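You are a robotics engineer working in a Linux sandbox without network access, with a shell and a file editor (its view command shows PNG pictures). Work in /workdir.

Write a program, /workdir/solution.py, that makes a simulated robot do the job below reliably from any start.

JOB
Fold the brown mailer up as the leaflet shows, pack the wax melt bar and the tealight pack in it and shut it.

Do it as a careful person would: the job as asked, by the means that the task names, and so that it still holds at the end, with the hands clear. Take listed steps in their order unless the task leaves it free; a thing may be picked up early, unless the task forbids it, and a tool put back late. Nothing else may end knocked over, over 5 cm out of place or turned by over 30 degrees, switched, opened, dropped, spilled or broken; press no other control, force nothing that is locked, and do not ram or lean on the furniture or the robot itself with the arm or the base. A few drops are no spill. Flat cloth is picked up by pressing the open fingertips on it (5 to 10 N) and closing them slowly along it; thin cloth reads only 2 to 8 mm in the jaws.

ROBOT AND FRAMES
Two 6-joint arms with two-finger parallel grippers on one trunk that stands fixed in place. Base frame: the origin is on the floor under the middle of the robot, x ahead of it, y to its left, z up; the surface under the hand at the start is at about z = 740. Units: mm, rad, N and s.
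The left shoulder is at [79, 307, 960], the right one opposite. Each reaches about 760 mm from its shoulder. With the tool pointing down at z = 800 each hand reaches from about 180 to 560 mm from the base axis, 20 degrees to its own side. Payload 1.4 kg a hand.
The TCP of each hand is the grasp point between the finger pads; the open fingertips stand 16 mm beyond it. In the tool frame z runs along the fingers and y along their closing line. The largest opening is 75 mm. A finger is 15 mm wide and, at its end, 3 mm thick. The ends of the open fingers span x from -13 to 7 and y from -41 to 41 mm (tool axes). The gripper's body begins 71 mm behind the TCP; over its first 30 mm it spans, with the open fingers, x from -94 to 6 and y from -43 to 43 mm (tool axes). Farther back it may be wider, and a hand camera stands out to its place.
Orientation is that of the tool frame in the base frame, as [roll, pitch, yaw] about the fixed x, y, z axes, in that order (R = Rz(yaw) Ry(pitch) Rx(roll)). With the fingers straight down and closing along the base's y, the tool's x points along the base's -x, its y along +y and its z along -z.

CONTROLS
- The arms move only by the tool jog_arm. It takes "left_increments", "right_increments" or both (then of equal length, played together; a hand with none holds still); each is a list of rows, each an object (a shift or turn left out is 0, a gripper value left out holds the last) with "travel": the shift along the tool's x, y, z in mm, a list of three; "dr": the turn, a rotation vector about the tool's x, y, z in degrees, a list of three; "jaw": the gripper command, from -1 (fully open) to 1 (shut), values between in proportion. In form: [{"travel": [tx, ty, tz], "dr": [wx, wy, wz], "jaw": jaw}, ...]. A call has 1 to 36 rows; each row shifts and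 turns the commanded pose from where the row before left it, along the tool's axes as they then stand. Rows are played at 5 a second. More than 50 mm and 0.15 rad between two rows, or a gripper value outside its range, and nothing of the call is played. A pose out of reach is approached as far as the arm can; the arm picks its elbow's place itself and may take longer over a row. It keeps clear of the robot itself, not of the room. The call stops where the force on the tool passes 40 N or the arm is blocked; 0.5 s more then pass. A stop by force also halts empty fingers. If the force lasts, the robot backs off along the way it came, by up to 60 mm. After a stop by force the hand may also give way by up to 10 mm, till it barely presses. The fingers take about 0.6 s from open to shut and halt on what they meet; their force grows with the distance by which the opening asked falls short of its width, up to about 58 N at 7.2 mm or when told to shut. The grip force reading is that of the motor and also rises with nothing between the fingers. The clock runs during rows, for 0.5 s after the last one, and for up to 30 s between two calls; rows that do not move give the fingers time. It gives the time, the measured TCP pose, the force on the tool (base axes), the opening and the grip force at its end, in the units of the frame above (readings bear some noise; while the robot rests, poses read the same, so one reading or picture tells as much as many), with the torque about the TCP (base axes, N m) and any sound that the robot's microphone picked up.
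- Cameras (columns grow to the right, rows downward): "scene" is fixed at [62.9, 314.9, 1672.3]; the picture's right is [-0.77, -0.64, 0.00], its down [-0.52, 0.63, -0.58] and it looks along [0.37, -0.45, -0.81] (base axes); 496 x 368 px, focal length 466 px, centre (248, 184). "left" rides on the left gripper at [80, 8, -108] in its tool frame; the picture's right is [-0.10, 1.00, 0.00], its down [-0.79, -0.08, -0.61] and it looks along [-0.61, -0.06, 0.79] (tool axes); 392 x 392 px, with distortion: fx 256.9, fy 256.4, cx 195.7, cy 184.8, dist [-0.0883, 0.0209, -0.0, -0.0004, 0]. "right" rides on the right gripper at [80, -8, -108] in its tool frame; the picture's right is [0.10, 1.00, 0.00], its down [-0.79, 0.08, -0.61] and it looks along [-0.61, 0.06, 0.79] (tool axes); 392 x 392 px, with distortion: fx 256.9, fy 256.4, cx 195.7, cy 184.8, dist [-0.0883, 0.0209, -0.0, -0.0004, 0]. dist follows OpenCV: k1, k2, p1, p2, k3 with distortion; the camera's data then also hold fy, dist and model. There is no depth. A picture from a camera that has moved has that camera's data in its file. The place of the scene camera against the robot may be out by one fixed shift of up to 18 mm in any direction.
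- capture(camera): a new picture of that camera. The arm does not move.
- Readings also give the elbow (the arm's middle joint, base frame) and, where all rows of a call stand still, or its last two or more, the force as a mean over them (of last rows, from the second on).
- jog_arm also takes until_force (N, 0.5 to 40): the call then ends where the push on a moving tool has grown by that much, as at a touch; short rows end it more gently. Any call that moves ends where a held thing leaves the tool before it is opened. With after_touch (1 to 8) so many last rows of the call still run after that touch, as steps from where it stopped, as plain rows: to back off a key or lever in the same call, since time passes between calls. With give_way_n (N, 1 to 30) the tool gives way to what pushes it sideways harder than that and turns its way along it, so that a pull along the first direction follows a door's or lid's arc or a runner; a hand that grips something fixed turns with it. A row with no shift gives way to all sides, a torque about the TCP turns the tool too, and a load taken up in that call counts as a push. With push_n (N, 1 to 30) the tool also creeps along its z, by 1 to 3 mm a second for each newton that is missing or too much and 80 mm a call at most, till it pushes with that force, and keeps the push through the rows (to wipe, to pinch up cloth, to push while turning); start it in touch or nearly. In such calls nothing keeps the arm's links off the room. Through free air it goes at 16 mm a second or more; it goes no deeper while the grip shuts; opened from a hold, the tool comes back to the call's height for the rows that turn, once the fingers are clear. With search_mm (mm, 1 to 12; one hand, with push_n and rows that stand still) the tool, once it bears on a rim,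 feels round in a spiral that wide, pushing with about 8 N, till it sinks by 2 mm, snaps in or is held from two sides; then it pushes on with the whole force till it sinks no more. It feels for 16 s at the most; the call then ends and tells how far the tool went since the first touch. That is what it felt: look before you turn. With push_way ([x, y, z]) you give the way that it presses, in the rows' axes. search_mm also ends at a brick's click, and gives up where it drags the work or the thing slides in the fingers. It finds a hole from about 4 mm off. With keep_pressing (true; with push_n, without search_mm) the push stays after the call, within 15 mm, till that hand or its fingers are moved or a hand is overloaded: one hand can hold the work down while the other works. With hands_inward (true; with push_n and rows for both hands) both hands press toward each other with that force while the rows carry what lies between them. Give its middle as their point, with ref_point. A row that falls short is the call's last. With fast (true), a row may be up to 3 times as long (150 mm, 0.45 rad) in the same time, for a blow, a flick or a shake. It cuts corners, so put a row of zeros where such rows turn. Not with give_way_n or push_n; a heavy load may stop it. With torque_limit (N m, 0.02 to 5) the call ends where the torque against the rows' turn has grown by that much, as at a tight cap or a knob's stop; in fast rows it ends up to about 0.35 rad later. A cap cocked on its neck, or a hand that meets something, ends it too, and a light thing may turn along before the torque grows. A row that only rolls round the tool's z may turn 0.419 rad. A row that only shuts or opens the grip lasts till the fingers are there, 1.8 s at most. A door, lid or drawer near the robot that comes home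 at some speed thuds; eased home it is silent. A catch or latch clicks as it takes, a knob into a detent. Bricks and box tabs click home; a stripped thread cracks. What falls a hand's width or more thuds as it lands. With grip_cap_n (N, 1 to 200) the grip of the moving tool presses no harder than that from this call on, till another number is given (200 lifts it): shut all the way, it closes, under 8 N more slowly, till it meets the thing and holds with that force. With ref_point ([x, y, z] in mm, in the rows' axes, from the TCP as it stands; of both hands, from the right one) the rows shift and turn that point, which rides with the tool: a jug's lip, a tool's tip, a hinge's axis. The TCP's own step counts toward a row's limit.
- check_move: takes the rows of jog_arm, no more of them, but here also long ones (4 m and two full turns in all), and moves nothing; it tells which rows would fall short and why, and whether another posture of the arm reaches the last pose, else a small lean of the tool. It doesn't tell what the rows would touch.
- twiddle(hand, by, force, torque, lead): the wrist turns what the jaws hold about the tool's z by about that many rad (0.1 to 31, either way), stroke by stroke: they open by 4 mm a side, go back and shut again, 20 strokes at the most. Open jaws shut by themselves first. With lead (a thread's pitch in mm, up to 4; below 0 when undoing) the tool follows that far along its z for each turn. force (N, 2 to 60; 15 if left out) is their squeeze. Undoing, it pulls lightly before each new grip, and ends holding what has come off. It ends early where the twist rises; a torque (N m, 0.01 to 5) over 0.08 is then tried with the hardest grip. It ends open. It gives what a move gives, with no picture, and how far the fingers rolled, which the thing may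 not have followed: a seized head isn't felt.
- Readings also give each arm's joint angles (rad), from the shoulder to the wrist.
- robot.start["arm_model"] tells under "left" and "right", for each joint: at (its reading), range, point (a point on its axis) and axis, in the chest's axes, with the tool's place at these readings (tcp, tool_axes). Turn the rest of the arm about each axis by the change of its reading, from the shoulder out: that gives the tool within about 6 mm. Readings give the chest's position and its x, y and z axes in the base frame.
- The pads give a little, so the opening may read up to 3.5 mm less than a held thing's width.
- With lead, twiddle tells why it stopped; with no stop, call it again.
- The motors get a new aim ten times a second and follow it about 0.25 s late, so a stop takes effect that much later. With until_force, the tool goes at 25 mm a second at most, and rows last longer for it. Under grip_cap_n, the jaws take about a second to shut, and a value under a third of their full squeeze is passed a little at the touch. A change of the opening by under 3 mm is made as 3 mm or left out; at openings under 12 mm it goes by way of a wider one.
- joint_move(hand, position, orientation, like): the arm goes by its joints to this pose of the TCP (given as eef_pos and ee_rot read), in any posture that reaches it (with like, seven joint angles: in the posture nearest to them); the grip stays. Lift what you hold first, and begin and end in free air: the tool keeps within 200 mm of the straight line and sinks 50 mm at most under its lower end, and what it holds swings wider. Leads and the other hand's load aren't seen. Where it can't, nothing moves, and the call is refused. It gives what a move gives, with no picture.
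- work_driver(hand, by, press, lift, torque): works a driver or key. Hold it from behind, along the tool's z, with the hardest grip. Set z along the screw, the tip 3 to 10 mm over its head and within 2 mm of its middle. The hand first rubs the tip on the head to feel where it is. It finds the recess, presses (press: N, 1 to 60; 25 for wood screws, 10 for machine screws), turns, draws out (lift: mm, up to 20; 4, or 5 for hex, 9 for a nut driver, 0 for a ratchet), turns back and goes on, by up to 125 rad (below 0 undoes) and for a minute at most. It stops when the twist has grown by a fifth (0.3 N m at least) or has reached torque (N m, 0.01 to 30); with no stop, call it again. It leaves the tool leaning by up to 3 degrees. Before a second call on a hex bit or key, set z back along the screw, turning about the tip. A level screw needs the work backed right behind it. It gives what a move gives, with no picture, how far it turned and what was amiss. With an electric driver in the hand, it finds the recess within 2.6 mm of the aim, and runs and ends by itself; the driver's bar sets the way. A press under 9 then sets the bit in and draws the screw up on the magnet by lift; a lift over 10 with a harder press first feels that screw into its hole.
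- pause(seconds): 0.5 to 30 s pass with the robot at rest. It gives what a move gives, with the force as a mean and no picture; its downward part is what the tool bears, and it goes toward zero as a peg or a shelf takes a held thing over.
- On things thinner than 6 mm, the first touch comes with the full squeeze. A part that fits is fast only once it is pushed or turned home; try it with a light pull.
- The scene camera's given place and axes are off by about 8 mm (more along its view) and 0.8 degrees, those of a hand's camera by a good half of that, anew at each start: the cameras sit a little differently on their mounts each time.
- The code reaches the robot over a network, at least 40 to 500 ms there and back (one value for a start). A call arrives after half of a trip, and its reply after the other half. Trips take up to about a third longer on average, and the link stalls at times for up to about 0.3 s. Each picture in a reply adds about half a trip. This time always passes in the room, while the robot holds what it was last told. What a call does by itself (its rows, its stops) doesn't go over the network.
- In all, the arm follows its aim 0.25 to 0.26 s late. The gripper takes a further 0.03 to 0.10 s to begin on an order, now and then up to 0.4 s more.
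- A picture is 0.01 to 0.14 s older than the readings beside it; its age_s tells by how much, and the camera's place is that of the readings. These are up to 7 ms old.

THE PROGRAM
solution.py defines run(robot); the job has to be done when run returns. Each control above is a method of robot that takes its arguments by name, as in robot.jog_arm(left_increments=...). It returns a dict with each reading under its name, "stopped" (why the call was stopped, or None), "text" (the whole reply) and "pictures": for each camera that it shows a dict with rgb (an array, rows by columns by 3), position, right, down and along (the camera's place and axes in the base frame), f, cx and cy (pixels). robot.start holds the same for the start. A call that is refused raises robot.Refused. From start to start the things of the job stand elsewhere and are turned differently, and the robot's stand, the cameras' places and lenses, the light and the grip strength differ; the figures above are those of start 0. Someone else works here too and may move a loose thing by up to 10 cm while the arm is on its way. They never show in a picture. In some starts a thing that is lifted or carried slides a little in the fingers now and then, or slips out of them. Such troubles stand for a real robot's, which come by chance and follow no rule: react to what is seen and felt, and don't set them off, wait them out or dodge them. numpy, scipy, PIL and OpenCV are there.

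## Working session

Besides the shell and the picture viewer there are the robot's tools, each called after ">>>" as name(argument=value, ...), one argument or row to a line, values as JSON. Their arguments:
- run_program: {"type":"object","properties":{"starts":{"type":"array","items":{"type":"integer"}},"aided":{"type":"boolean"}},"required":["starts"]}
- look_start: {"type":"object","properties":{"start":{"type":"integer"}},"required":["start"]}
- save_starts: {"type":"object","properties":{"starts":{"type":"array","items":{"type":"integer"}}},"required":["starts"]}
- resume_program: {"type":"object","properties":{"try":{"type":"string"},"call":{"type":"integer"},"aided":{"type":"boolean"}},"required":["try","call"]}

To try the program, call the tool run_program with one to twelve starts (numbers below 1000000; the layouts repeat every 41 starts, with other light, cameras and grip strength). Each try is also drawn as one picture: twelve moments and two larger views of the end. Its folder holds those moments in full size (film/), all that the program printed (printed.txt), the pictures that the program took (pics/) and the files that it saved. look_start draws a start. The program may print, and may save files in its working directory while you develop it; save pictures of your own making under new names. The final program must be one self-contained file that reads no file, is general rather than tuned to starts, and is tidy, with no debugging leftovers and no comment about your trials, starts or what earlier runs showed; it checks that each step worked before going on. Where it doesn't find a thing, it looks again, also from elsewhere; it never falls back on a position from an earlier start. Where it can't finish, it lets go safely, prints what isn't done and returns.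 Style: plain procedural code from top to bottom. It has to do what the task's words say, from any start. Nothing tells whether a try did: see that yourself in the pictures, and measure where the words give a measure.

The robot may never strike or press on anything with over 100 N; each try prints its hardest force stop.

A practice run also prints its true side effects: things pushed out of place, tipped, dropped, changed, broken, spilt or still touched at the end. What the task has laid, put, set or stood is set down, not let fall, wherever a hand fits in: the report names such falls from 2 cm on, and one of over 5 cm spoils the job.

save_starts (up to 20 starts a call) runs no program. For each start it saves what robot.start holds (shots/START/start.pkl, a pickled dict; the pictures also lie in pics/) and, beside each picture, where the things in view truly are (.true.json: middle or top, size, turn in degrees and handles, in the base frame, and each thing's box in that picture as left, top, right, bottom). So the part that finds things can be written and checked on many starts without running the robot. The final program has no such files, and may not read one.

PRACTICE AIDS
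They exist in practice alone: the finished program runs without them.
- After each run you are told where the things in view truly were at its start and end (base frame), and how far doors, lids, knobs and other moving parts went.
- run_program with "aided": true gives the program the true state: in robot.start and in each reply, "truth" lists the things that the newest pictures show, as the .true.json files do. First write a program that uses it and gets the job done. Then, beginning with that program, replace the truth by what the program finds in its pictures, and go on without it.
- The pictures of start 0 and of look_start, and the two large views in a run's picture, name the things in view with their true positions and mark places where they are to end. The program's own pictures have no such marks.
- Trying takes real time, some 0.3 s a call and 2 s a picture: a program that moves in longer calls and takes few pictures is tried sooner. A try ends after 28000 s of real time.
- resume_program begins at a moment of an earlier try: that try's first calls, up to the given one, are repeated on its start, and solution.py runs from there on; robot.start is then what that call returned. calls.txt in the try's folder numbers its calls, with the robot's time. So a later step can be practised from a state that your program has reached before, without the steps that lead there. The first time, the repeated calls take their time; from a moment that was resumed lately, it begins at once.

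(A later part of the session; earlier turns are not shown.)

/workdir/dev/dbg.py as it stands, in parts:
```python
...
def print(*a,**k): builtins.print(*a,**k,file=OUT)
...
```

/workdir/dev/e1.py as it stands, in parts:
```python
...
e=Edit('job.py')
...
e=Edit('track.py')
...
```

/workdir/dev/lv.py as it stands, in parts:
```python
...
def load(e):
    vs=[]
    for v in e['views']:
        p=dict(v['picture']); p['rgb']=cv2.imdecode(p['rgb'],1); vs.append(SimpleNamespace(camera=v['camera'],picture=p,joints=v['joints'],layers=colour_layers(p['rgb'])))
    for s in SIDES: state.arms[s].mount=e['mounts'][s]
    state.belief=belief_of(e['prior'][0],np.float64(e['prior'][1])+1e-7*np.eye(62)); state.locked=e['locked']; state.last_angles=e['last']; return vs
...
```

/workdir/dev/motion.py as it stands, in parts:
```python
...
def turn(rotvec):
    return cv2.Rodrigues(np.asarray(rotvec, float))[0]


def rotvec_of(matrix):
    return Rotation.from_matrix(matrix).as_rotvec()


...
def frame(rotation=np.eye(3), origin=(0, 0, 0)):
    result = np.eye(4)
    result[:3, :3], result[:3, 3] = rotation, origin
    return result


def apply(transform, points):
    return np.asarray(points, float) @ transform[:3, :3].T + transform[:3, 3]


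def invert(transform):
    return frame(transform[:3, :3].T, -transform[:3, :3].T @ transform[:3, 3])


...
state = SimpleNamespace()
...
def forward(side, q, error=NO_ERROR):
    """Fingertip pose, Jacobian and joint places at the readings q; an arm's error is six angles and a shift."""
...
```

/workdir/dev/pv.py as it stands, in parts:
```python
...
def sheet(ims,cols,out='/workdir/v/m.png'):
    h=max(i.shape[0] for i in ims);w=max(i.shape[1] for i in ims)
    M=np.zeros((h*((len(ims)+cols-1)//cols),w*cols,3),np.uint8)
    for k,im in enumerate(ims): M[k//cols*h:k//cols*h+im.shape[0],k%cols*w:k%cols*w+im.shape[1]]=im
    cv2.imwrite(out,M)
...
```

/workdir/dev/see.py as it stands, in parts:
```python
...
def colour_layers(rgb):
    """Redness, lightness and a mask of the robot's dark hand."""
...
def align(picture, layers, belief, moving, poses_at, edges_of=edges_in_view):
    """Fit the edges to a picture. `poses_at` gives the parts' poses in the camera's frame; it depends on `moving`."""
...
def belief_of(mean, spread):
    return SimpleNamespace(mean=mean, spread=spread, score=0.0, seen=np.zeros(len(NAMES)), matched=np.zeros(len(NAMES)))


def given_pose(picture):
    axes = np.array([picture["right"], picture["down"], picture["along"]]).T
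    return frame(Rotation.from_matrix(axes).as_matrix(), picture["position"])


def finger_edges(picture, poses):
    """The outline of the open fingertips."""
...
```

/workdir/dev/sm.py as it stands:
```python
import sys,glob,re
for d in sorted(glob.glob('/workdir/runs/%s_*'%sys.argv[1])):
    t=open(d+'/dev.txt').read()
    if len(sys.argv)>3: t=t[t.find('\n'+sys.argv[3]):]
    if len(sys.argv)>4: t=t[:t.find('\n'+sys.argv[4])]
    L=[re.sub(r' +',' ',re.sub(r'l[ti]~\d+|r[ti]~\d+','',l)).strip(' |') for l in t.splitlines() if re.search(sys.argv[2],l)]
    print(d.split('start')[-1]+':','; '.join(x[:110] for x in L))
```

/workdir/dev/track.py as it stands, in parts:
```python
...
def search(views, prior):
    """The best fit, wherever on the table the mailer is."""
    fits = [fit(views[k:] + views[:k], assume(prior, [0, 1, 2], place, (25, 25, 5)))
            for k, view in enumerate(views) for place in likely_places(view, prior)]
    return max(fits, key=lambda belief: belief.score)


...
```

```bash
cd /workdir/dev; python3 sm.py 102 'slip|packed|TROUBLE' pack_tea fold_wings; echo; for s in 1 4 11; do echo "== $s"; sed -n '/^shut_lid/,$p' ../runs/102_start$s/dev.txt | grep -v '^ [l] goal' | sed -E 's/[lr][ti]~[0-9]+//g' | cut -c1-130; done
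```

```text
1: slip 0.76 6.7; packed 0.83 [ 9.1 -2. ] true [ 7. -2.1]; packed 0.8 [5. 0.] true [ 2. -0.]; slip 0.71 -7.8; packed 0.94 [-0.4 5.8] true [-0.9 5. ]
10: slip 0.8 1.8; packed 0.79 [ 2.4 -1.4] true [1. 2.]; slip 0.77 3.2; packed 0.95 [-4.5 1. ] true [-3. 3.]
11: slip 0.73 5.3; packed 0.83 [ 0.8 -2.2] true [ 2. -1.]; packed 0.82 [ 4.9 -3.3] true [ 6.9 -3.1]; slip 0.64 -3.2; packed 0.93 [0.8 1.2] true [0. 1.]
13: slip 0.75 4.2; packed 0.73 [0.6 0.7] true [0. 2.]; packed 0.76 [ 1.1 -1.1] true [4. 0.9]; slip 0.67 -3.5; packed 0.94 [-1.7 -0.7] true [-3. -0.9]
2: slip 0.76 3.3; packed 0.84 [-1.2 0.6] true [-0.9 3. ]; packed 0.85 [-1.2 0.4] true [1.1 3. ]; packed 0.84 [1.1 1.5] true [4.1 3.9]; slip 0.64 -3.8; packed 0.94 [-3.4 4.6] true [-3.9 4.1]
26: slip 0.79 6.3; packed 0.8 [ 5.1 -0.1] true [6. 1.]; TROUBLE the wax melt bar is not between the fingers; packed 0.01 [99. 99.] true [-230. -10.]; slip 0.7 -6.1; packed 0.94 [-2.5 0.6] true [-2. 1.]
4: slip 0.74 4.8; packed 0.81 [ 4.7 -0.1] true [1. 1.]; slip 0.7 -0.7; packed 0.95 [-0.9 0.4] true [ 1. -0.]
41: slip 0.71 4.4; packed 0.91 [9.3 0.5] true [5.2 2.7]; packed 0.9 [2.9 0.8] true [-0.8 3.1]; slip 0.69 -3.8; packed 0.8 [-2.9 1.8] true [-4.9 1.3]
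6: slip 0.8 6.6; packed 0.76 [0.1 0. ] true [0. 2.]; packed 0.79 [4.1 0.1] true [4. 0.9]; slip 0.72 -1.8; packed 0.93 [-2.4 2.1] true [-2.9 3.1]
7: slip 0.83 5.9; packed 0.82 [ 1.1 -0.9] true [3.1 1.9]; TROUBLE the wax melt bar is not between the fingers; packed 0.0 [99. 99.] true [-226.6 42.9]; slip 0.73 2.2; packed 0.93 [-0.5 0.3] true [-2. 1.1]
8: slip 0.81 7.3; packed 0.83 [-1.9 2.7] true [1. 4.]; packed 0.86 [ 5.6 -3.8] true [ 6.9 -2.4]; slip 0.76 11.0; packed 0.89 [-2. -1.2] true [-5. 0.3]
9: slip 0.75 3.0; packed 0.83 [ 1.8 -2.7] true [ 1. -1.]; slip 0.79 -3.2; packed 0.95 [-5. -1.5] true [-6. 0.]

== 1
shut_lid 753 c343
  L41 c346 q0.49 [410 -42 y-85] 
  L42 c349 q0.62 [410 -42 y-85] 
  L43 c353 q0.54 [397 -43 y-84] 
  L44 c357 q0.60 [397 -42 y-84] flap=102 lid=46
 r goal [ -1.2 -11.4 106.8] err [ 0.9 -1.   2.7] felt [-0.2  2.8 -1.3] [397 -42 y-84] 
  L45 c360 q0.64 [398 -42 y-84] flap=115
 r goal [ -1.5  -6.9 106.1] err [1.1 3.  3.3] felt [-0.8  5.7 -5.5] [398 -42 y-84] 
  L46 c363 q0.54 [398 -42 y-84] lid=75 | flap~103
 r goal [  1.4 -20.1  72.6] err [ 0.2  2.4 -1.9] felt [2.9 0.3 5.2] [398 -42 y-84] 
    .tucked [394 -45 y-85] flap=92 lid=87
  L47 c367 q0.69 [394 -45 y-85]  | flap~73
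TROUBLE the flap panel does not stay folded
IK left miss 3 lean 4 [0.19, 1.36, 0.42, 1.5, 0.56, 0.16]
IK left miss 25 lean 28 [0.2, 1.07, 0.42, 1.5, 0.95, 0.27]
  L48 c380 q0.63* [394 -45 y-85]  | flap~100
shut_lid 822 c380
  L49 c383 q0.55 [394 -45 y-85]  | flap~100
IK left miss 0 lean 7 [-0.05, 0.68, 1.22, 1.5, 0.68, -0.11]
IK right miss 0 lean 10 [-0.5, 0.35, 1.57, 1.5, 0.67, -2.02]
== 4
shut_lid 788 c335
  L40 c338 q0.45 [412 -22 y-83] 
  L41 c341 q0.60 [412 -22 y-83] 
  L42 c345 q0.49 [403 -23 y-83] 
  L43 c349 q0.61 [402 -22 y-83] flap=113 lid=41
 r goal [ -3.3  -8.3 108.8] err [0.7 3.  2.5] felt [ 0.5  1.5 -0.5] [402 -22 y-83] 
  L44 c352 q0.64 [402 -22 y-83]  | d[-6 -0 -1]
 r goal [  0.5  -7.3 106.1] err [-1.7  3.7  5.4] felt [ 0.2  4.4 -3.1] [402 -22 y-83] 
  L45 c355 q0.50 [402 -23 y-83] lid=72
 r goal [ -0.4 -19.   73.8] err [-0.1  0.8 -0.9] felt [2.2 0.9 2.7] [402 -23 y-83] 
    .tucked [398 -25 y-83] flap=94 lid=86
  L46 c359 q0.66 [397 -26 y-83]  | flap~74
TROUBLE the flap panel does not stay folded
  L47 c372 q0.54* [396 -26 y-83]  | flap~72
shut_lid 859 c372
  L48 c375 q0.53 [396 -26 y-83]  | flap~87
IK right miss 0 lean 8 [-0.45, 0.38, 1.54, 1.5, 0.62, -2.02]
== 11
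shut_lid 699 c347
  L42 c350 q0.45 [414 -10 y-84] 
  L43 c353 q0.61 [414 -10 y-84] 
  L44 c357 q0.54 [404 -10 y-84]  | d[-6 2 0]
  L45 c361 q0.62 [402 -9 y-84] flap=110 lid=46
 r goal [ -3.1  -6.5 107.4] err [ 0.7 -2.  -2. ] felt [1.7 1.6 3.2] [402 -9 y-84] 
  L46 c364 q0.50 [402 -9 y-84] lid=74 | flap~104
 r goal [  1.8 -20.3  72.7] err [-1.8 -0.3 -1.4] felt [2.6 0.1 3. ] [402 -9 y-84] 
    .tucked [400 -11 y-84] flap=91 lid=88
  L47 c368 q0.64 [399 -11 y-84]  | flap~73
TROUBLE the flap panel does not stay folded
IK left miss 0 lean 6 [0.05, 1.02, 0.72, 1.5, 0.62, -0.02]
  L48 c381 q0.62* [399 -11 y-84]  | flap~100
shut_lid 756 c381
  L49 c384 q0.53 [399 -11 y-84]  | flap~84
IK left miss 0 lean 8 [-0.13, 0.66, 1.25, 1.5, 0.7, -0.27]
```

```bash
cd /workdir/dev; sed -n '/^raise_front_wall/,/^pack_tea/p' ../runs/102_start41/dev.txt | cut -c1-150
```

```text
raise_front_wall 142 c75
    .peak [412 -179 y1] front=140 lfe=-10 rfe=-10
  L8 c90 q0.69 [411 -177 y1 t9] front=82 lfe=-1 rfe=-1 | d[-10 -10 -0]
    .peak [411 -178 y1] front=148 lfe=-29 rfe=-29
  L9 c105 q0.71 [409 -176 y1 t9] front=88 lfe=-13 rfe=-13 | d[-10 -10 -0] | lfe~-0 rfe~1
raise_back_wall 198 c105
  L10 c112 q0.56 [409 -177 y1] front=84 | d[-11 -8 -1] | lfe~-0 rfe~0
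    .peak [409 -178 y1] back=107 flap=54 lid=-6
  L11 c124 q0.57 [409 -178 y1] back=55 lid=-1 | d[-9 -7 -1] | lfe~-0 rfe~0
turn_mailer 229 c124
  L12 c128 q0.45 [409 -178 y1]  | d[-9 -7 -1] | lfe~-0 rfe~0
  L13 c137 q0.56 [409 -131 y-62]  | d[-9 -5 -1] | rfe~-2
fold_right_ears 254 c137
  L14 c140 q0.52 [409 -131 y-62]  | d[-10 -5 -1] | lfe~-0 rfe~-4
  L15 c146 q0.66 [423 -117 y-89] back=53 | d[-11 -5 0] | lfe~-3
    .peak [423 -117 y-89] rfe=167
  L16 c152 q0.65 [423 -117 y-89] rfe=99 | d[-10 -6 -0] | lfe~-4
    .peak [423 -116 y-89] back=43 rbe=130
  L17 c158 q0.60 [423 -116 y-89] rbe=76 | d[-9 -6 -0] | lfe~-4
fold_left_ears 307 c159
  L18 c162 q0.34 [423 -116 y-89]  | d[-4 -7 -0] | lfe~-6
  L19 c169 q0.56 [424 -117 y-89]  | d[-0 -7 -0] | lfe~-7
    .peak [425 -118 y-90] lfe=-11
  L20 c175 q0.57 [425 -118 y-90]  | d[-1 -8 0] | lfe~87
    .peak [426 -119 y-90] back=46 lbe=142
  L21 c181 q0.57 [426 -119 y-90] lbe=84 | d[-0 -8 -0] | lfe~86
raise_left_side 362 c181
    .tipped [426 -121 y-90 t8] ro=8
  L22 c189 q0.50 [429 -122 y-92] front=86 lfe=-34 lo=46 lt=7 ro=1 | d[-2 -7 -0] | lfe~86
  L23 c197 q0.52 [386 -53 y-88]  | d[3 -7 -0] | lfe~86
close_left_side 390 c197
  L24 c200 q0.54 [386 -53 y-88] 
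  L25 c205 q0.57 [387 -57 y-90] back=88 lo=44 rbe=87 | d[-7 -2 -1]
  L26 c208 q0.55 [387 -57 y-90]  | d[-7 -2 -0]
    .lid back [389 -59 y-91] llw=30 lid=-66 rfe=95
  L27 c217 q0.54 [388 -59 y-90] llw=14 lid=-36 | lfe~86
    .rolled [389 -59 y-90] lbe=89 lfe=-62 li=64 lo=89 lt=91
    .rocked 0 [389 -60 y-90] lfe=-67 li=108 lt=72
    .rocked 13 [389 -60 y-90] li=103 lt=78
SOUND heard: click
    .rocked 16 [389 -60 y-90] li=100 lt=80
close_right_side 486 c237
  L28 c247 q0.55 [407 -59 y-90] front=80 lfe=-52 rbe=76 rfe=98 | d[-6 -6 -0] | lfe~89 rbe~89
    .tipped [405 -52 y-90 t7] front=82 lfe=-58 li=102 lt=78
  L29 c255 q0.48 [412 -48 y-88] lfe=-61 li=100 lt=80 rbe=87 ro=36 rt=3 | d[-10 -8 -0] | lfe~89
    .rolled [412 -48 y-88] rbe=89 rfe=89 ri=69 ro=89 rt=88
    .rocked 0 [411 -51 y-88] ri=108 rt=73
    .rocked 13 [411 -51 y-88] ri=103 rt=77
    .rocked 16 [411 -52 y-88] ri=101 rt=79
SOUND heard: click
pressed r goal [78.2 -4.  60. ] err [ 2.3 -6.1  2.3] felt [ -0.8   3.8 -27. ] [411 -53 y-88] ri=91 rt=88
  L30 c286 q0.61 [411 -58 y-87] front=87 lfe=-65 lt=78 | d[-6 -5 -1] | lfe~89 rt~81 ri~99
pack_tealights 588 c286
```

```bash
cd /workdir/dev; python3 lv.py 102_start41 15 16 19 20 21 22
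```

```text
(no output)
```

View /workdir/v/m.png

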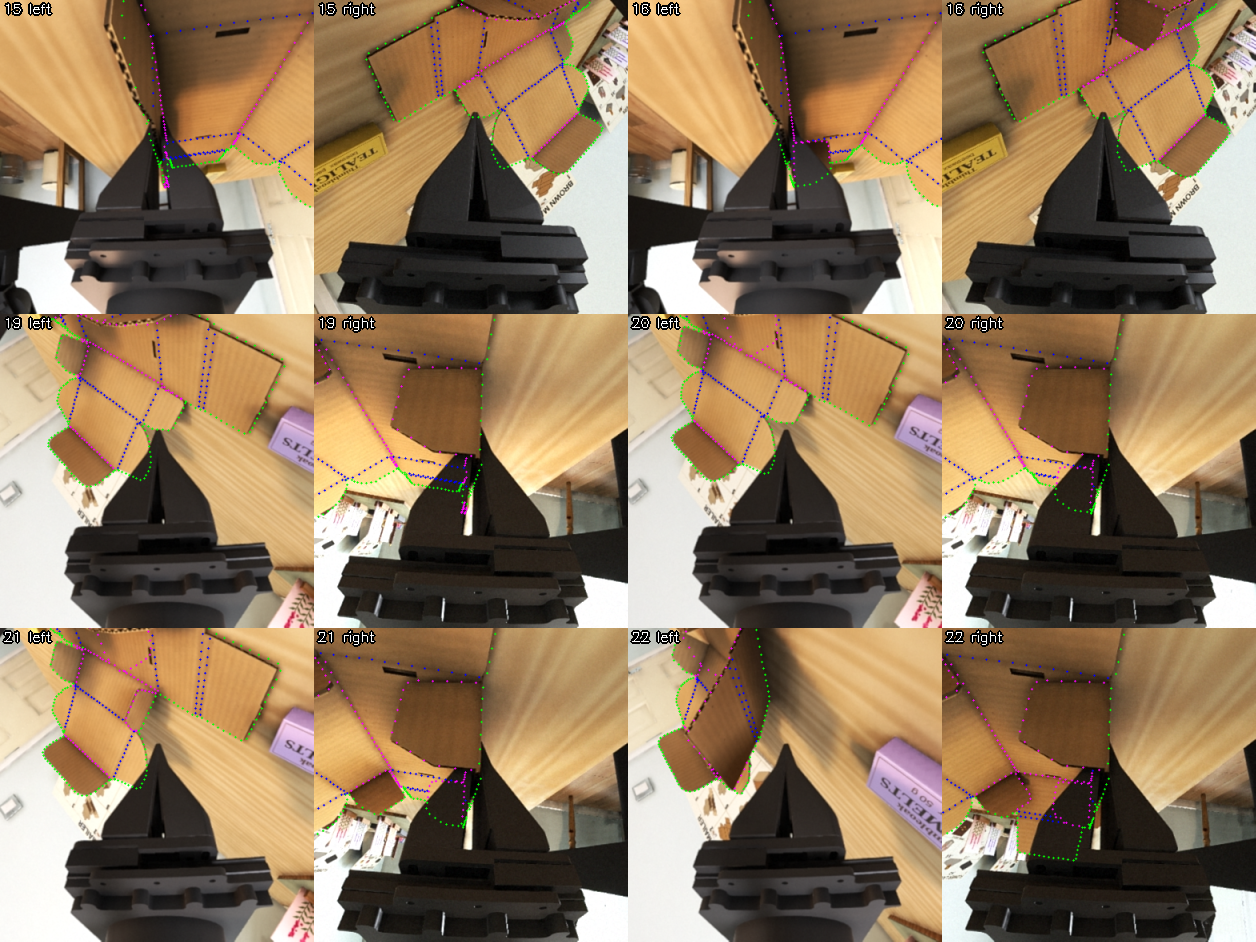

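```bash
cd /workdir/dev; cat > t11.py <<'E'
import sys; A=sys.argv[1:]; sys.argv=['x']; __name__='m'
exec(open('/workdir/dev/lv.py').read())
import re
ims=[]
for d in sorted(glob.glob('/workdir/runs/102_*')+glob.glob('/workdir/runs/101_*')):
    L,state.arms=pickle.load(open(d+'/log.pkl','rb')); e=L[0]; vs=load(e); out=[]
    for v in vs[1:]:
        s=v.camera; nominal=invert(forward(s,v.joints)[0])@given_pose(v.picture); c=invert(nominal)@e['mounts'][s]
        tipc=apply(invert(e['mounts'][s]),(0,0,0))-apply(invert(nominal),(0,0,0))
        out.append('%s t%s r%s tip%s'%(s[0],c[:3,3].round(1),np.degrees(rotvec_of(c[:3,:3])).round(1),tipc.round(1)))
        if d.endswith(('102_start41','102_start26')):
            ed=finger_edges(v.picture,invert(e['mounts'][s])[None]); im=cv2.resize(v.picture['rgb'][:,:,::-1],None,fx=2,fy=2)
            for p in ed.spot: cv2.circle(im,(int(2*p[0]+1),int(2*p[1]+1)),1,(0,255,0),-1)
            ims.append(im[230:520,100:700].copy())
    t=open(d+'/dev.txt').read()
    pk=[re.search(r'\.peak.*%s=(1\d\d)'%n,t) for n in('rfe','rbe','lfe','lbe')]
    print(d[14:17],d.split('start')[-1].ljust(2),*out,[p and int(p.group(1)) for p in pk])
sheet(ims,2)
E
python3 t11.py
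```

```text
101 1  l t[-0.8 -4.5  0.9] r[ 0.3 -0.1 -0.1] tip[ 1.   5.2 -0.9] r t[ 2.7  1.6 -0.4] r[-0.1  0.2 -0.1] tip[-3.1 -1.9  0.3] [148, 139, 139, 141]
101 15 l t[ 1.7  1.2 -4.4] r[-0.1  0.1  0.1] tip[-2.  -1.4  4.4] r t[ 5.1  5.6 -2. ] r[-0.3  0.3 -0.1] tip[-5.9 -6.5  1.9] [145, 141, 140, 144]
101 20 l t[-1.9  0.4 -7.6] r[-0.  -0.1 -0. ] tip[ 2.2 -0.5  7.6] r t[-1.2 -0.5 -6.8] r[ 0.  -0.1 -0.1] tip[1.4 0.6 6.8] [150, 140, 140, 145]
101 22 l t[-0.1 -0.2  7.3] r[0.  0.  0.1] tip[ 0.   0.2 -7.3] r t[5.8 3.9 3.3] r[-0.2  0.3 -0.1] tip[-6.7 -4.5 -3.4] [146, 136, 141, 136]
101 26 l t[ 1.  -2.9 -7.6] r[ 0.2  0.  -0.1] tip[-1.1  3.4  7.6] r t[-4.3 -5.7  5.1] r[ 0.3 -0.3 -0. ] tip[ 5.   6.6 -5.1] [154, 134, 140, 144]
101 28 l t[ 4.1  3.9 -1.7] r[-0.2  0.2 -0. ] tip[-4.7 -4.5  1.6] r t[-1.   5.5 10.2] r[-0.3 -0.1  0.1] tip[  1.2  -6.2 -10.3] [148, 143, 140, 142]
101 30 l t[-1.4  2.2  7.6] r[-0.1 -0.1  0. ] tip[ 1.6 -2.4 -7.7] r t[-0.4  0.6  3.9] r[-0.  -0.1 -0.1] tip[ 0.5 -0.6 -3.9] [148, 135, 142, 135]
101 32 l t[ 0.6 -1.7  3.2] r[ 0.1  0.1 -0. ] tip[-0.8  2.  -3.1] r t[-2.2 -2.  -0.8] r[ 0.1 -0.2 -0.1] tip[2.6 2.3 0.8] [146, 136, 143, 140]
101 35 l t[-0.3  1.2  0.3] r[-0.1 -0.  -0. ] tip[ 0.3 -1.4 -0.3] r t[ 3.1  3.3 -0.1] r[-0.2  0.2  0.1] tip[-3.6 -3.7  0.1] [147, 140, 142, 139]
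101 41 l t[-0.2  4.6 -0.1] r[-0.3 -0.  -0.1] tip[ 0.3 -5.3  0.1] r t[-4.4  1.4  1.4] r[-0.1 -0.3  0.1] tip[ 5.1 -1.6 -1.4] [165, 130, 136, 141]
101 5  l t[-0.1  0.5  0.2] r[-0.   0.   0.1] tip[ 0.1 -0.5 -0.2] r t[ 0.  -4.6 11.2] r[ 0.3 -0.  -0.1] tip[  0.1   5.3 -11.2] [147, 139, 141, 141]
101 8  l t[-1.2 -1.3  6.4] r[ 0.1 -0.1 -0.1] tip[ 1.3  1.5 -6.4] r t[ 0.4  0.5 -7.1] r[-0.  0.  0.] tip[-0.5 -0.6  7.1] [147, 143, 148, 134]
102 1  l t[-2.  -4.8  0.6] r[ 0.3 -0.1 -0. ] tip[ 2.4  5.6 -0.5] r t[ 2.8  1.7 -0.2] r[-0.1  0.2 -0.1] tip[-3.2 -2.   0.2] [147, 138, 140, 142]
102 10 l t[ 1.7 -3.3 -1.9] r[ 0.2  0.1 -0. ] tip[-2.   3.8  1.9] r t[ 3.5  0.5 10.4] r[-0.   0.2 -0.1] tip[ -3.9  -0.6 -10.4] [148, 135, 145, 140]
102 11 l t[ 2.   0.6 -4.6] r[-0.   0.1 -0. ] tip[-2.3 -0.8  4.5] r t[0.1 0.5 5.8] r[-0. -0. -0.] tip[-0.  -0.5 -5.8] [148, 137, 142, 143]
102 13 l t[-1.7  6.3  1.8] r[-0.3 -0.1  0.1] tip[ 1.9 -7.2 -1.9] r t[3.9 0.5 8.5] r[-0.   0.2 -0.1] tip[-4.4 -0.5 -8.6] [147, 135, 143, 123]
102 2  l t[ 1.4 -0.5  3.2] r[ 0.   0.1 -0. ] tip[-1.7  0.6 -3.2] r t[3.5 5.  5.5] r[-0.3  0.2  0. ] tip[-4.  -5.7 -5.6] [146, 138, 141, 145]
102 26 l t[ 0.6 -3.  -7.7] r[ 0.2  0.  -0.1] tip[-0.6  3.4  7.7] r t[-3.1 -4.1  6.1] r[ 0.3 -0.2 -0. ] tip[ 3.7  4.7 -6.1] [151, 136, 139, 145]
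102 4  l t[2.6 0.8 3.5] r[-0.   0.2  0.1] tip[-3.1 -0.9 -3.5] r t[2.3 0.8 0.1] r[-0.   0.2  0. ] tip[-2.7 -1.  -0.1] [148, 141, 142, 143]
102 41 l t[0.  4.7 0. ] r[-0.3 -0.  -0.1] tip[ 0.1 -5.4 -0.1] r t[-4.4  1.4  1.4] r[-0.1 -0.3  0.1] tip[ 5.2 -1.5 -1.4] [167, 130, None, 142]
102 6  l t[-2.6  0.3  2.8] r[-0.  -0.2 -0.1] tip[ 3.  -0.4 -2.8] r t[ 2.5 -0.2  9.9] r[ 0.   0.2 -0. ] tip[-2.9  0.3 -9.9] [149, 138, 141, 141]
102 7  l t[ 0.4 -1.7 -2.6] r[0.1 0.  0.1] tip[-0.5  1.9  2.6] r t[-1.5 -0.7  0.5] r[ 0.  -0.1  0.1] tip[ 1.7  0.8 -0.5] [150, 141, 143, 146]
102 8  l t[-1.2 -1.3  6.5] r[ 0.1 -0.1 -0. ] tip[ 1.4  1.5 -6.4] r t[ 0.3  0.5 -7. ] r[-0.   0.   0.1] tip[-0.4 -0.6  7. ] [146, 143, 145, 134]
102 9  l t[-5.6 -0.7  1.8] r[ 0.  -0.3 -0. ] tip[ 6.5  0.8 -1.8] r t[ 2.2 -4.1  4.6] r[ 0.3  0.1 -0.1] tip[-2.4  4.7 -4.6] [148, 138, 142, 139]
```

View /workdir/v/m.png

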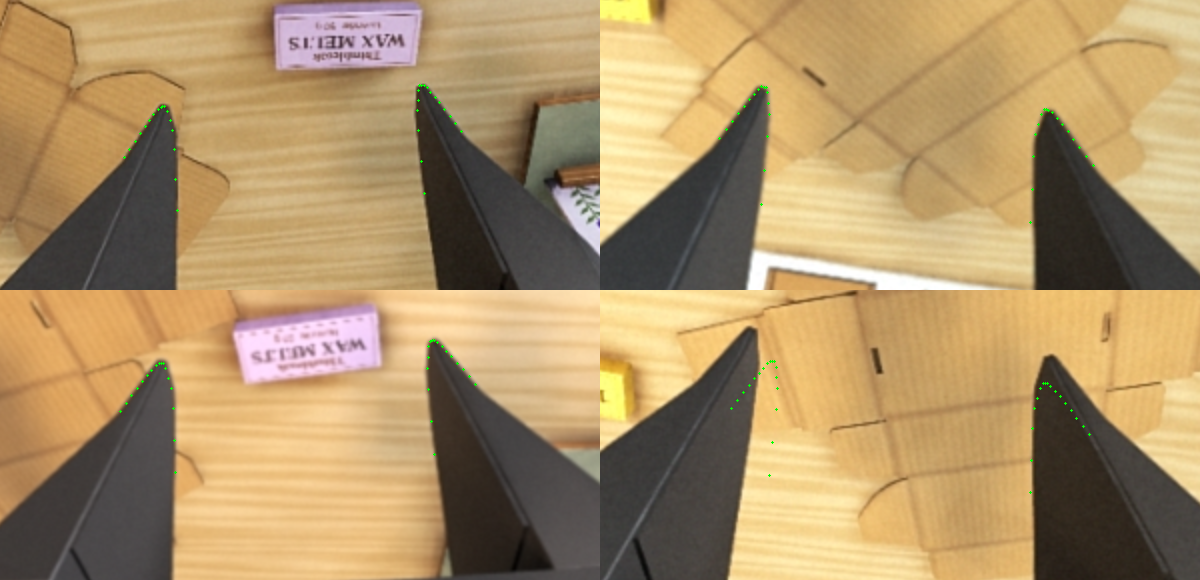

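```bash
cd /workdir/dev; cat > t12.py <<'E'
import sys; A=sys.argv[1:]; sys.argv=['x']; __name__='m'
exec(open('/workdir/dev/lv.py').read())
def fm(mount,picture,sig):
    def corrected(values): return mount @ frame(turn(values[:3]), values[3:])
    f=align(picture, colour_layers(picture["rgb"]), belief_of(np.zeros(6), np.diag([0.008]*3+list(sig))**2),np.arange(6), lambda values: invert(corrected(values))[None], finger_edges)
    return '%s q%.2f'%((apply(invert(corrected(f.mean)),(0,0,0))-apply(invert(mount),(0,0,0))).round(0),f.matched.sum()/f.seen.sum())
for d in sorted(glob.glob('/workdir/runs/102_*')+glob.glob('/workdir/runs/101_*')):
    L,state.arms=pickle.load(open(d+'/log.pkl','rb')); e=L[0]; vs=load(e); out=[]
    for v in vs[1:]:
        s=v.camera; nominal=invert(forward(s,v.joints)[0])@given_pose(v.picture)
        out.append(' '.join(fm(nominal,v.picture,sig) for sig in ((3,3,3),(5,5,8))))
    print(d[14:17],d.split('start')[-1].ljust(2),' || '.join(out))
E
python3 t12.py; ls /workdir/shots | wc -l
```

```text
101 1  [ 1.  5. -1.] q1.38 [ 1.  5. -1.] q1.40 || [-3. -2.  0.] q1.61 [-3. -2.  1.] q1.61
101 15 [-2. -1.  4.] q1.34 [-2. -2.  5.] q1.38 || [-6. -6.  2.] q1.42 [-6. -7.  3.] q1.46
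101 20 [ 2. -0.  8.] q1.08 [ 2. -1. 10.] q1.23 || [1. 1. 7.] q1.54 [1. 0. 8.] q1.62
101 22 [ 0.  0. -7.] q1.15 [ 0.  1. -8.] q1.25 || [-7. -4. -3.] q1.60 [-7. -4. -4.] q1.62
101 26 [-1.  3.  8.] q1.28 [-1.  3.  9.] q1.37 || [ 5.  7. -5.] q1.37 [ 5.  7. -6.] q1.47
101 28 [-5. -4.  2.] q1.20 [-5. -5.  2.] q1.23 || [  1.  -6. -10.] q1.33 [  1.  -6. -12.] q1.46
101 30 [ 2. -2. -8.] q1.24 [ 2. -2. -9.] q1.32 || [ 1. -1. -4.] q1.62 [ 1. -0. -5.] q1.64
101 32 [-1.  2. -3.] q1.30 [-1.  2. -4.] q1.34 || [3. 2. 1.] q1.51 [3. 2. 1.] q1.51
101 35 [ 0. -1. -0.] q1.33 [ 0. -1. -0.] q1.33 || [-4. -4.  0.] q1.68 [-4. -4.  0.] q1.68
101 41 [ 0. -5.  0.] q1.33 [ 0. -5.  0.] q1.34 || [ 5. -2. -1.] q-0.16 [  2.  -8. -13.] q1.57
101 5  [ 0. -1. -0.] q1.22 [ 0. -1. -0.] q1.22 || [  0.   5. -11.] q1.50 [  0.   6. -13.] q1.76
101 8  [ 1.  2. -6.] q1.18 [ 1.  2. -8.] q1.27 || [-0. -1.  7.] q1.39 [-0. -1.  9.] q1.51
102 1  [ 2.  6. -1.] q1.39 [ 2.  6. -1.] q1.41 || [-3. -2.  0.] q1.61 [-3. -2.  0.] q1.61
102 10 [-2.  4.  2.] q1.32 [-2.  4.  2.] q1.32 || [ -4.  -1. -10.] q1.42 [ -4.   0. -12.] q1.59
102 11 [-2. -1.  5.] q1.28 [-2. -1.  6.] q1.32 || [-0. -1. -6.] q1.43 [-0. -0. -7.] q1.49
102 13 [ 2. -7. -2.] q0.30 [ -0.  -6. -11.] q1.32 || [-4. -0. -9.] q1.54 [ -4.  -0. -10.] q1.64
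102 2  [-2.  1. -3.] q1.45 [-2.  1. -4.] q1.48 || [-4. -6. -6.] q1.41 [-4. -5. -6.] q1.45
102 26 [-1.  3.  8.] q1.28 [-1.  3.  9.] q1.37 || [ 4.  5. -6.] q1.36 [ 4.  5. -7.] q1.47
102 4  [-3. -1. -3.] q1.22 [-3. -1. -4.] q1.25 || [-3. -1. -0.] q1.57 [-3. -1. -0.] q1.57
102 41 [ 0. -5. -0.] q1.32 [ 0. -6.  0.] q1.32 || [ 5. -2. -1.] q-0.16 [  3.  -8. -13.] q1.57
102 6  [ 3. -0. -3.] q1.38 [ 3. -0. -3.] q1.40 || [ -3.   0. -10.] q1.51 [ -3.   1. -11.] q1.65
102 7  [-1.  2.  3.] q1.42 [-1.  2.  3.] q1.43 || [ 2.  1. -0.] q1.50 [ 2.  1. -1.] q1.50
102 8  [ 1.  2. -6.] q1.18 [ 1.  2. -8.] q1.28 || [-0. -1.  7.] q1.37 [-0. -1.  9.] q1.49
102 9  [ 6.  1. -2.] q1.28 [ 7.  1. -2.] q1.30 || [-2.  5. -5.] q1.54 [-2.  5. -6.] q1.61
40
```

```bash
cd /workdir/dev; for r in 102_start26 102_start7 101_start35; do sed -n '/^pack_wax/,/^fold_w/p' ../runs/$r/dev.txt | head -9 | cut -c1-120; python3 - <<E
import pickle,glob
m=pickle.load(open('/workdir/runs/$r/marks.pkl','rb')); n,c,s,seen=pickle.loads(m['re1_pack_wax']); r=s['reply']
print(c,r['left_eef_pos'],r['left_opening'],r['left_finger_force'],seen['wax melt bar']['centre'],seen['wax melt bar']['yaw'],[l for l in r['text'].splitlines() if not l.startswith(('left_','right_','time'))][:4])
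E
done; python3 sm.py 102 'TROUBLE|STOP' | cut -c1-260;  python3 sm.py 102 'clamped|forward|L3[3-9].*[lr]lw=' fold_wings shut_lid
```

```text
pack_wax 701 c278
  item [382. 216.] 84 d [-6.  1.] 2
STOP stopped in row 5 (left hand): the held thing left the tool; the commanded pose is now the measured one
TROUBLE the wax melt bar is not between the fingers
  L31 c300 q0.48* [400 -12 y-90] 
pack_wax 744 c300
  L32 c303 q0.53 [400 -12 y-90] 
  packed 0.01 [99. 99.] true [-230.  -10.]
  item [386. 220.] 81 d [-4.  2.] 0
285 [385.2, 223.3, 852.9] 0.0 46.0 [390.0, 218.0, 749.0] -99.0 ["left joints allow a turn about the tool's z of: [0.524, -3.665]", "right joints allow a turn about the tool's z of: [2.094, -2.094]", 'chest position: [0.2, 0.1, 959.9]', 'chest axes: [[1.0, 0.0, 0.0], [0.0, 1.0, 0.0], [0.0, 0.0, 1.0]]']
pack_wax 590 c274
  item [448. 224.] 129 d [ 5. -3.] -1
STOP stopped in row 6 (left hand): the held thing left the tool; the commanded pose is now the measured one
TROUBLE the wax melt bar is not between the fingers
  L31 c298 q0.48* [403 -3 y-88] 
pack_wax 629 c298
  L32 c301 q0.49 [403 -3 y-88] 
  packed 0.0 [99. 99.] true [-226.6   42.9]
  item [446. 224.] 129 d [ 8. -1.] 0
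283 [439.5, 231.6, 856.8] 0.0 39.2 [438.0, 225.0, 749.0] -51.0 ["left joints allow a turn about the tool's z of: [1.222, -2.793]", "right joints allow a turn about the tool's z of: [2.269, -2.094]", 'chest position: [-0.0, -0.1, 959.9]', 'chest axes: [[1.0, 0.0, 0.0], [0.0, 1.0, 0.0], [0.0, 0.0, 1.0]]']
pack_wax 623 c277
  item [476. 264.] 75 d [-1.  0.] 1
STOP stopped in row 6 (left hand): the held thing left the tool; the commanded pose is now the measured one
TROUBLE the wax melt bar is not between the fingers
IK left miss 0 lean 6 [-0.01, 0.59, 1.05, 1.5, 1.33, -1.84]
  L31 c301 q0.53* [406 -5 y-89] 
pack_wax 667 c301
  packed 0.0 [330.2  82.1]
  item [486. 264.] 78 d [-1.  0.] 1
286 [480.5, 275.7, 851.4] 1.1 0.1 [487.0, 264.0, 749.0] -103.0 ["left joints allow a turn about the tool's z of: [0.175, -4.014]", "right joints allow a turn about the tool's z of: [2.094, -2.269]", 'chest position: [-0.1, 0.1, 960.0]', 'chest axes: [[1.0, 0.0, 0.0], [0.0, 1.0, 0.0], [0.0, 0.0, 1.0]]']
1: STOP stopped in row 11 (right hand): the force on the tool passed its limit at 40 N (the readings are from aft; TROUBLE the flap panel does not stay folded
10: 
11: TROUBLE the flap panel does not stay folded
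13: 
2: TROUBLE the front panel does not stay folded
26: STOP stopped in row 5 (left hand): the held thing left the tool; the commanded pose is now the measured one; TROUBLE the wax melt bar is not between the fingers
4: TROUBLE the flap panel does not stay folded
41: TROUBLE the flap panel does not stay folded
6: 
7: STOP stopped in row 6 (left hand): the held thing left the tool; the commanded pose is now the measured one; TROUBLE the wax melt bar is not between the fingers
8: 
9: 
1: L37 c320 q0.69 [403 -53 y-89] back=90 llw=99 lid=-37 rlw=58; .clamped [403 -54 y-90] rlw=163; L38 c327 q0.61 [403 -49 y-92] llw=56; .clamped [404 -51 y-91] llw=159; L39 c334 q0.67 [406 -54 y-89] lid=-34 rlw=98; .forward [410 -55 y-88] llw=172 lid=58
10: L35 c309 q0.62 [401 -12 y-90] front=89 llw=99 lid=-37 rlw=58 | d[6 8 -0]; .clamped [401 -14 y-90] rlw=162; L36 c316 q0.56 [402 -7 y-92] llw=56; .clamped [402 -12 y-91] llw=152 lid=-34; L37 c323 q0.59 [406 -17 y-89] rlw=97 | d[3 10 -0]; .forward [407 -21 y-88] back=91 llw=172 lid=60; L38 c332 q0.42 [406 -21 y-85] llw=103 lid=28 | d[1 7 -0] | rlw~91
11: L38 c324 q0.61 [408 -6 y-90] llw=99 rlw=57 | d[-2 6 -1]; .clamped [410 -5 y-91] rlw=158; L39 c331 q0.53 [411 0 y-92 t1] llw=56 | d[-7 -1 0]; .clamped [411 0 y-92 t1] llw=156 lid=-32 rlw=160; .forward [411 0 y-92 t1] llw=172 lid=59
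13: .clamped [410 9 y-92] llw=102 rlw=150; .clamped [409 10 y-91] llw=151; .forward [403 2 y-88] back=91 llw=172 lid=57
2: .clamped [410 -1 y-90] back=90 rlw=158; .clamped [413 2 y-92] llw=158; .forward [418 -9 y-88] llw=172 lid=58
26: L37 c335 q0.60 [402 -17 y-91] llw=100 rlw=58 | d[6 7 -0]; .clamped [402 -18 y-91] rlw=160; L38 c342 q0.50 [404 -13 y-93] llw=58; .clamped [405 -15 y-93] llw=155; L39 c349 q0.55 [406 -17 y-92] back=90 lid=-32 rlw=96 | d[1 8 -0]; .forward [411 -20 y-89] llw=172 lid=61
4: L36 c312 q0.61 [405 -12 y-89] llw=99 rlw=58; .clamped [406 -13 y-89] rlw=161; L37 c319 q0.60 [406 -9 y-91] llw=57; .clamped [408 -14 y-89] llw=152; L38 c326 q0.52 [411 -18 y-88 t1] lid=-32 rlw=96 | d[-5 8 -1] | llw~159; .forward [410 -23 y-87] back=91 llw=172 lid=58; L39 c335 q0.38 [412 -22 y-83] llw=103 lid=26 | d[-4 7 -1]
41: L38 c346 q0.63 [413 -53 y-87] llw=98 rlw=58; .clamped [412 -53 y-88] rlw=155; L39 c353 q0.56 [409 -52 y-88] llw=55 | rlw~161; .clamped [414 -60 y-88] llw=144 lid=-34 rlw=162; .forward [417 -70 y-84] back=90 llw=172 lid=58
6: L37 c327 q0.67 [404 0 y-91] llw=100 rlw=56; .clamped [406 2 y-91] rlw=156; L38 c334 q0.52 [407 7 y-93] llw=57; .clamped [407 3 y-93] llw=150 rlw=160; L39 c341 q0.52 [409 -2 y-91] rlw=95 | llw~163; .forward [415 -9 y-89] back=91 llw=172 lid=58
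7: L37 c333 q0.68 [401 -7 y-90] llw=100 rlw=57 | d[8 4 -1]; .clamped [404 -10 y-89] rlw=162; L38 c340 q0.55 [405 -4 y-92] llw=57; .clamped [406 -8 y-90] llw=156 lid=-34; L39 c347 q0.63 [407 -11 y-89] rlw=97; .forward [405 -15 y-88] back=91 llw=172 lid=60
8: L36 c312 q0.65 [403 -1 y-90] llw=99 rlw=56 | d[6 3 -1]; .clamped [409 -4 y-89] flap=59 rlw=163; L37 c319 q0.41 [409 1 y-90] llw=57; .clamped [403 -13 y-83] llw=144 rlw=166; L38 c326 q0.39 [407 -16 y-80] llw=141 rlw=98 | d[12 15 -11] | llw~158; .forward [415 -17 y-86] llw=172 lid=62; L39 c335 q0.46 [409 -18 y-81] llw=103 lid=27 | d[5 9 -0]
9: L36 c317 q0.66 [401 -11 y-89 t1] llw=99 rlw=58; .clamped [401 -12 y-90 t1] rlw=159; L37 c324 q0.60 [400 -9 y-90] llw=56 lid=-34; .clamped [402 -15 y-89] llw=158 rlw=161; L38 c331 q0.52 [401 -20 y-88] rlw=92; .forward [402 -20 y-86] back=91 llw=172 lid=57; L39 c340 q0.33 [408 -23 y-83] llw=104 lid=22 | d[1 8 -1]
```

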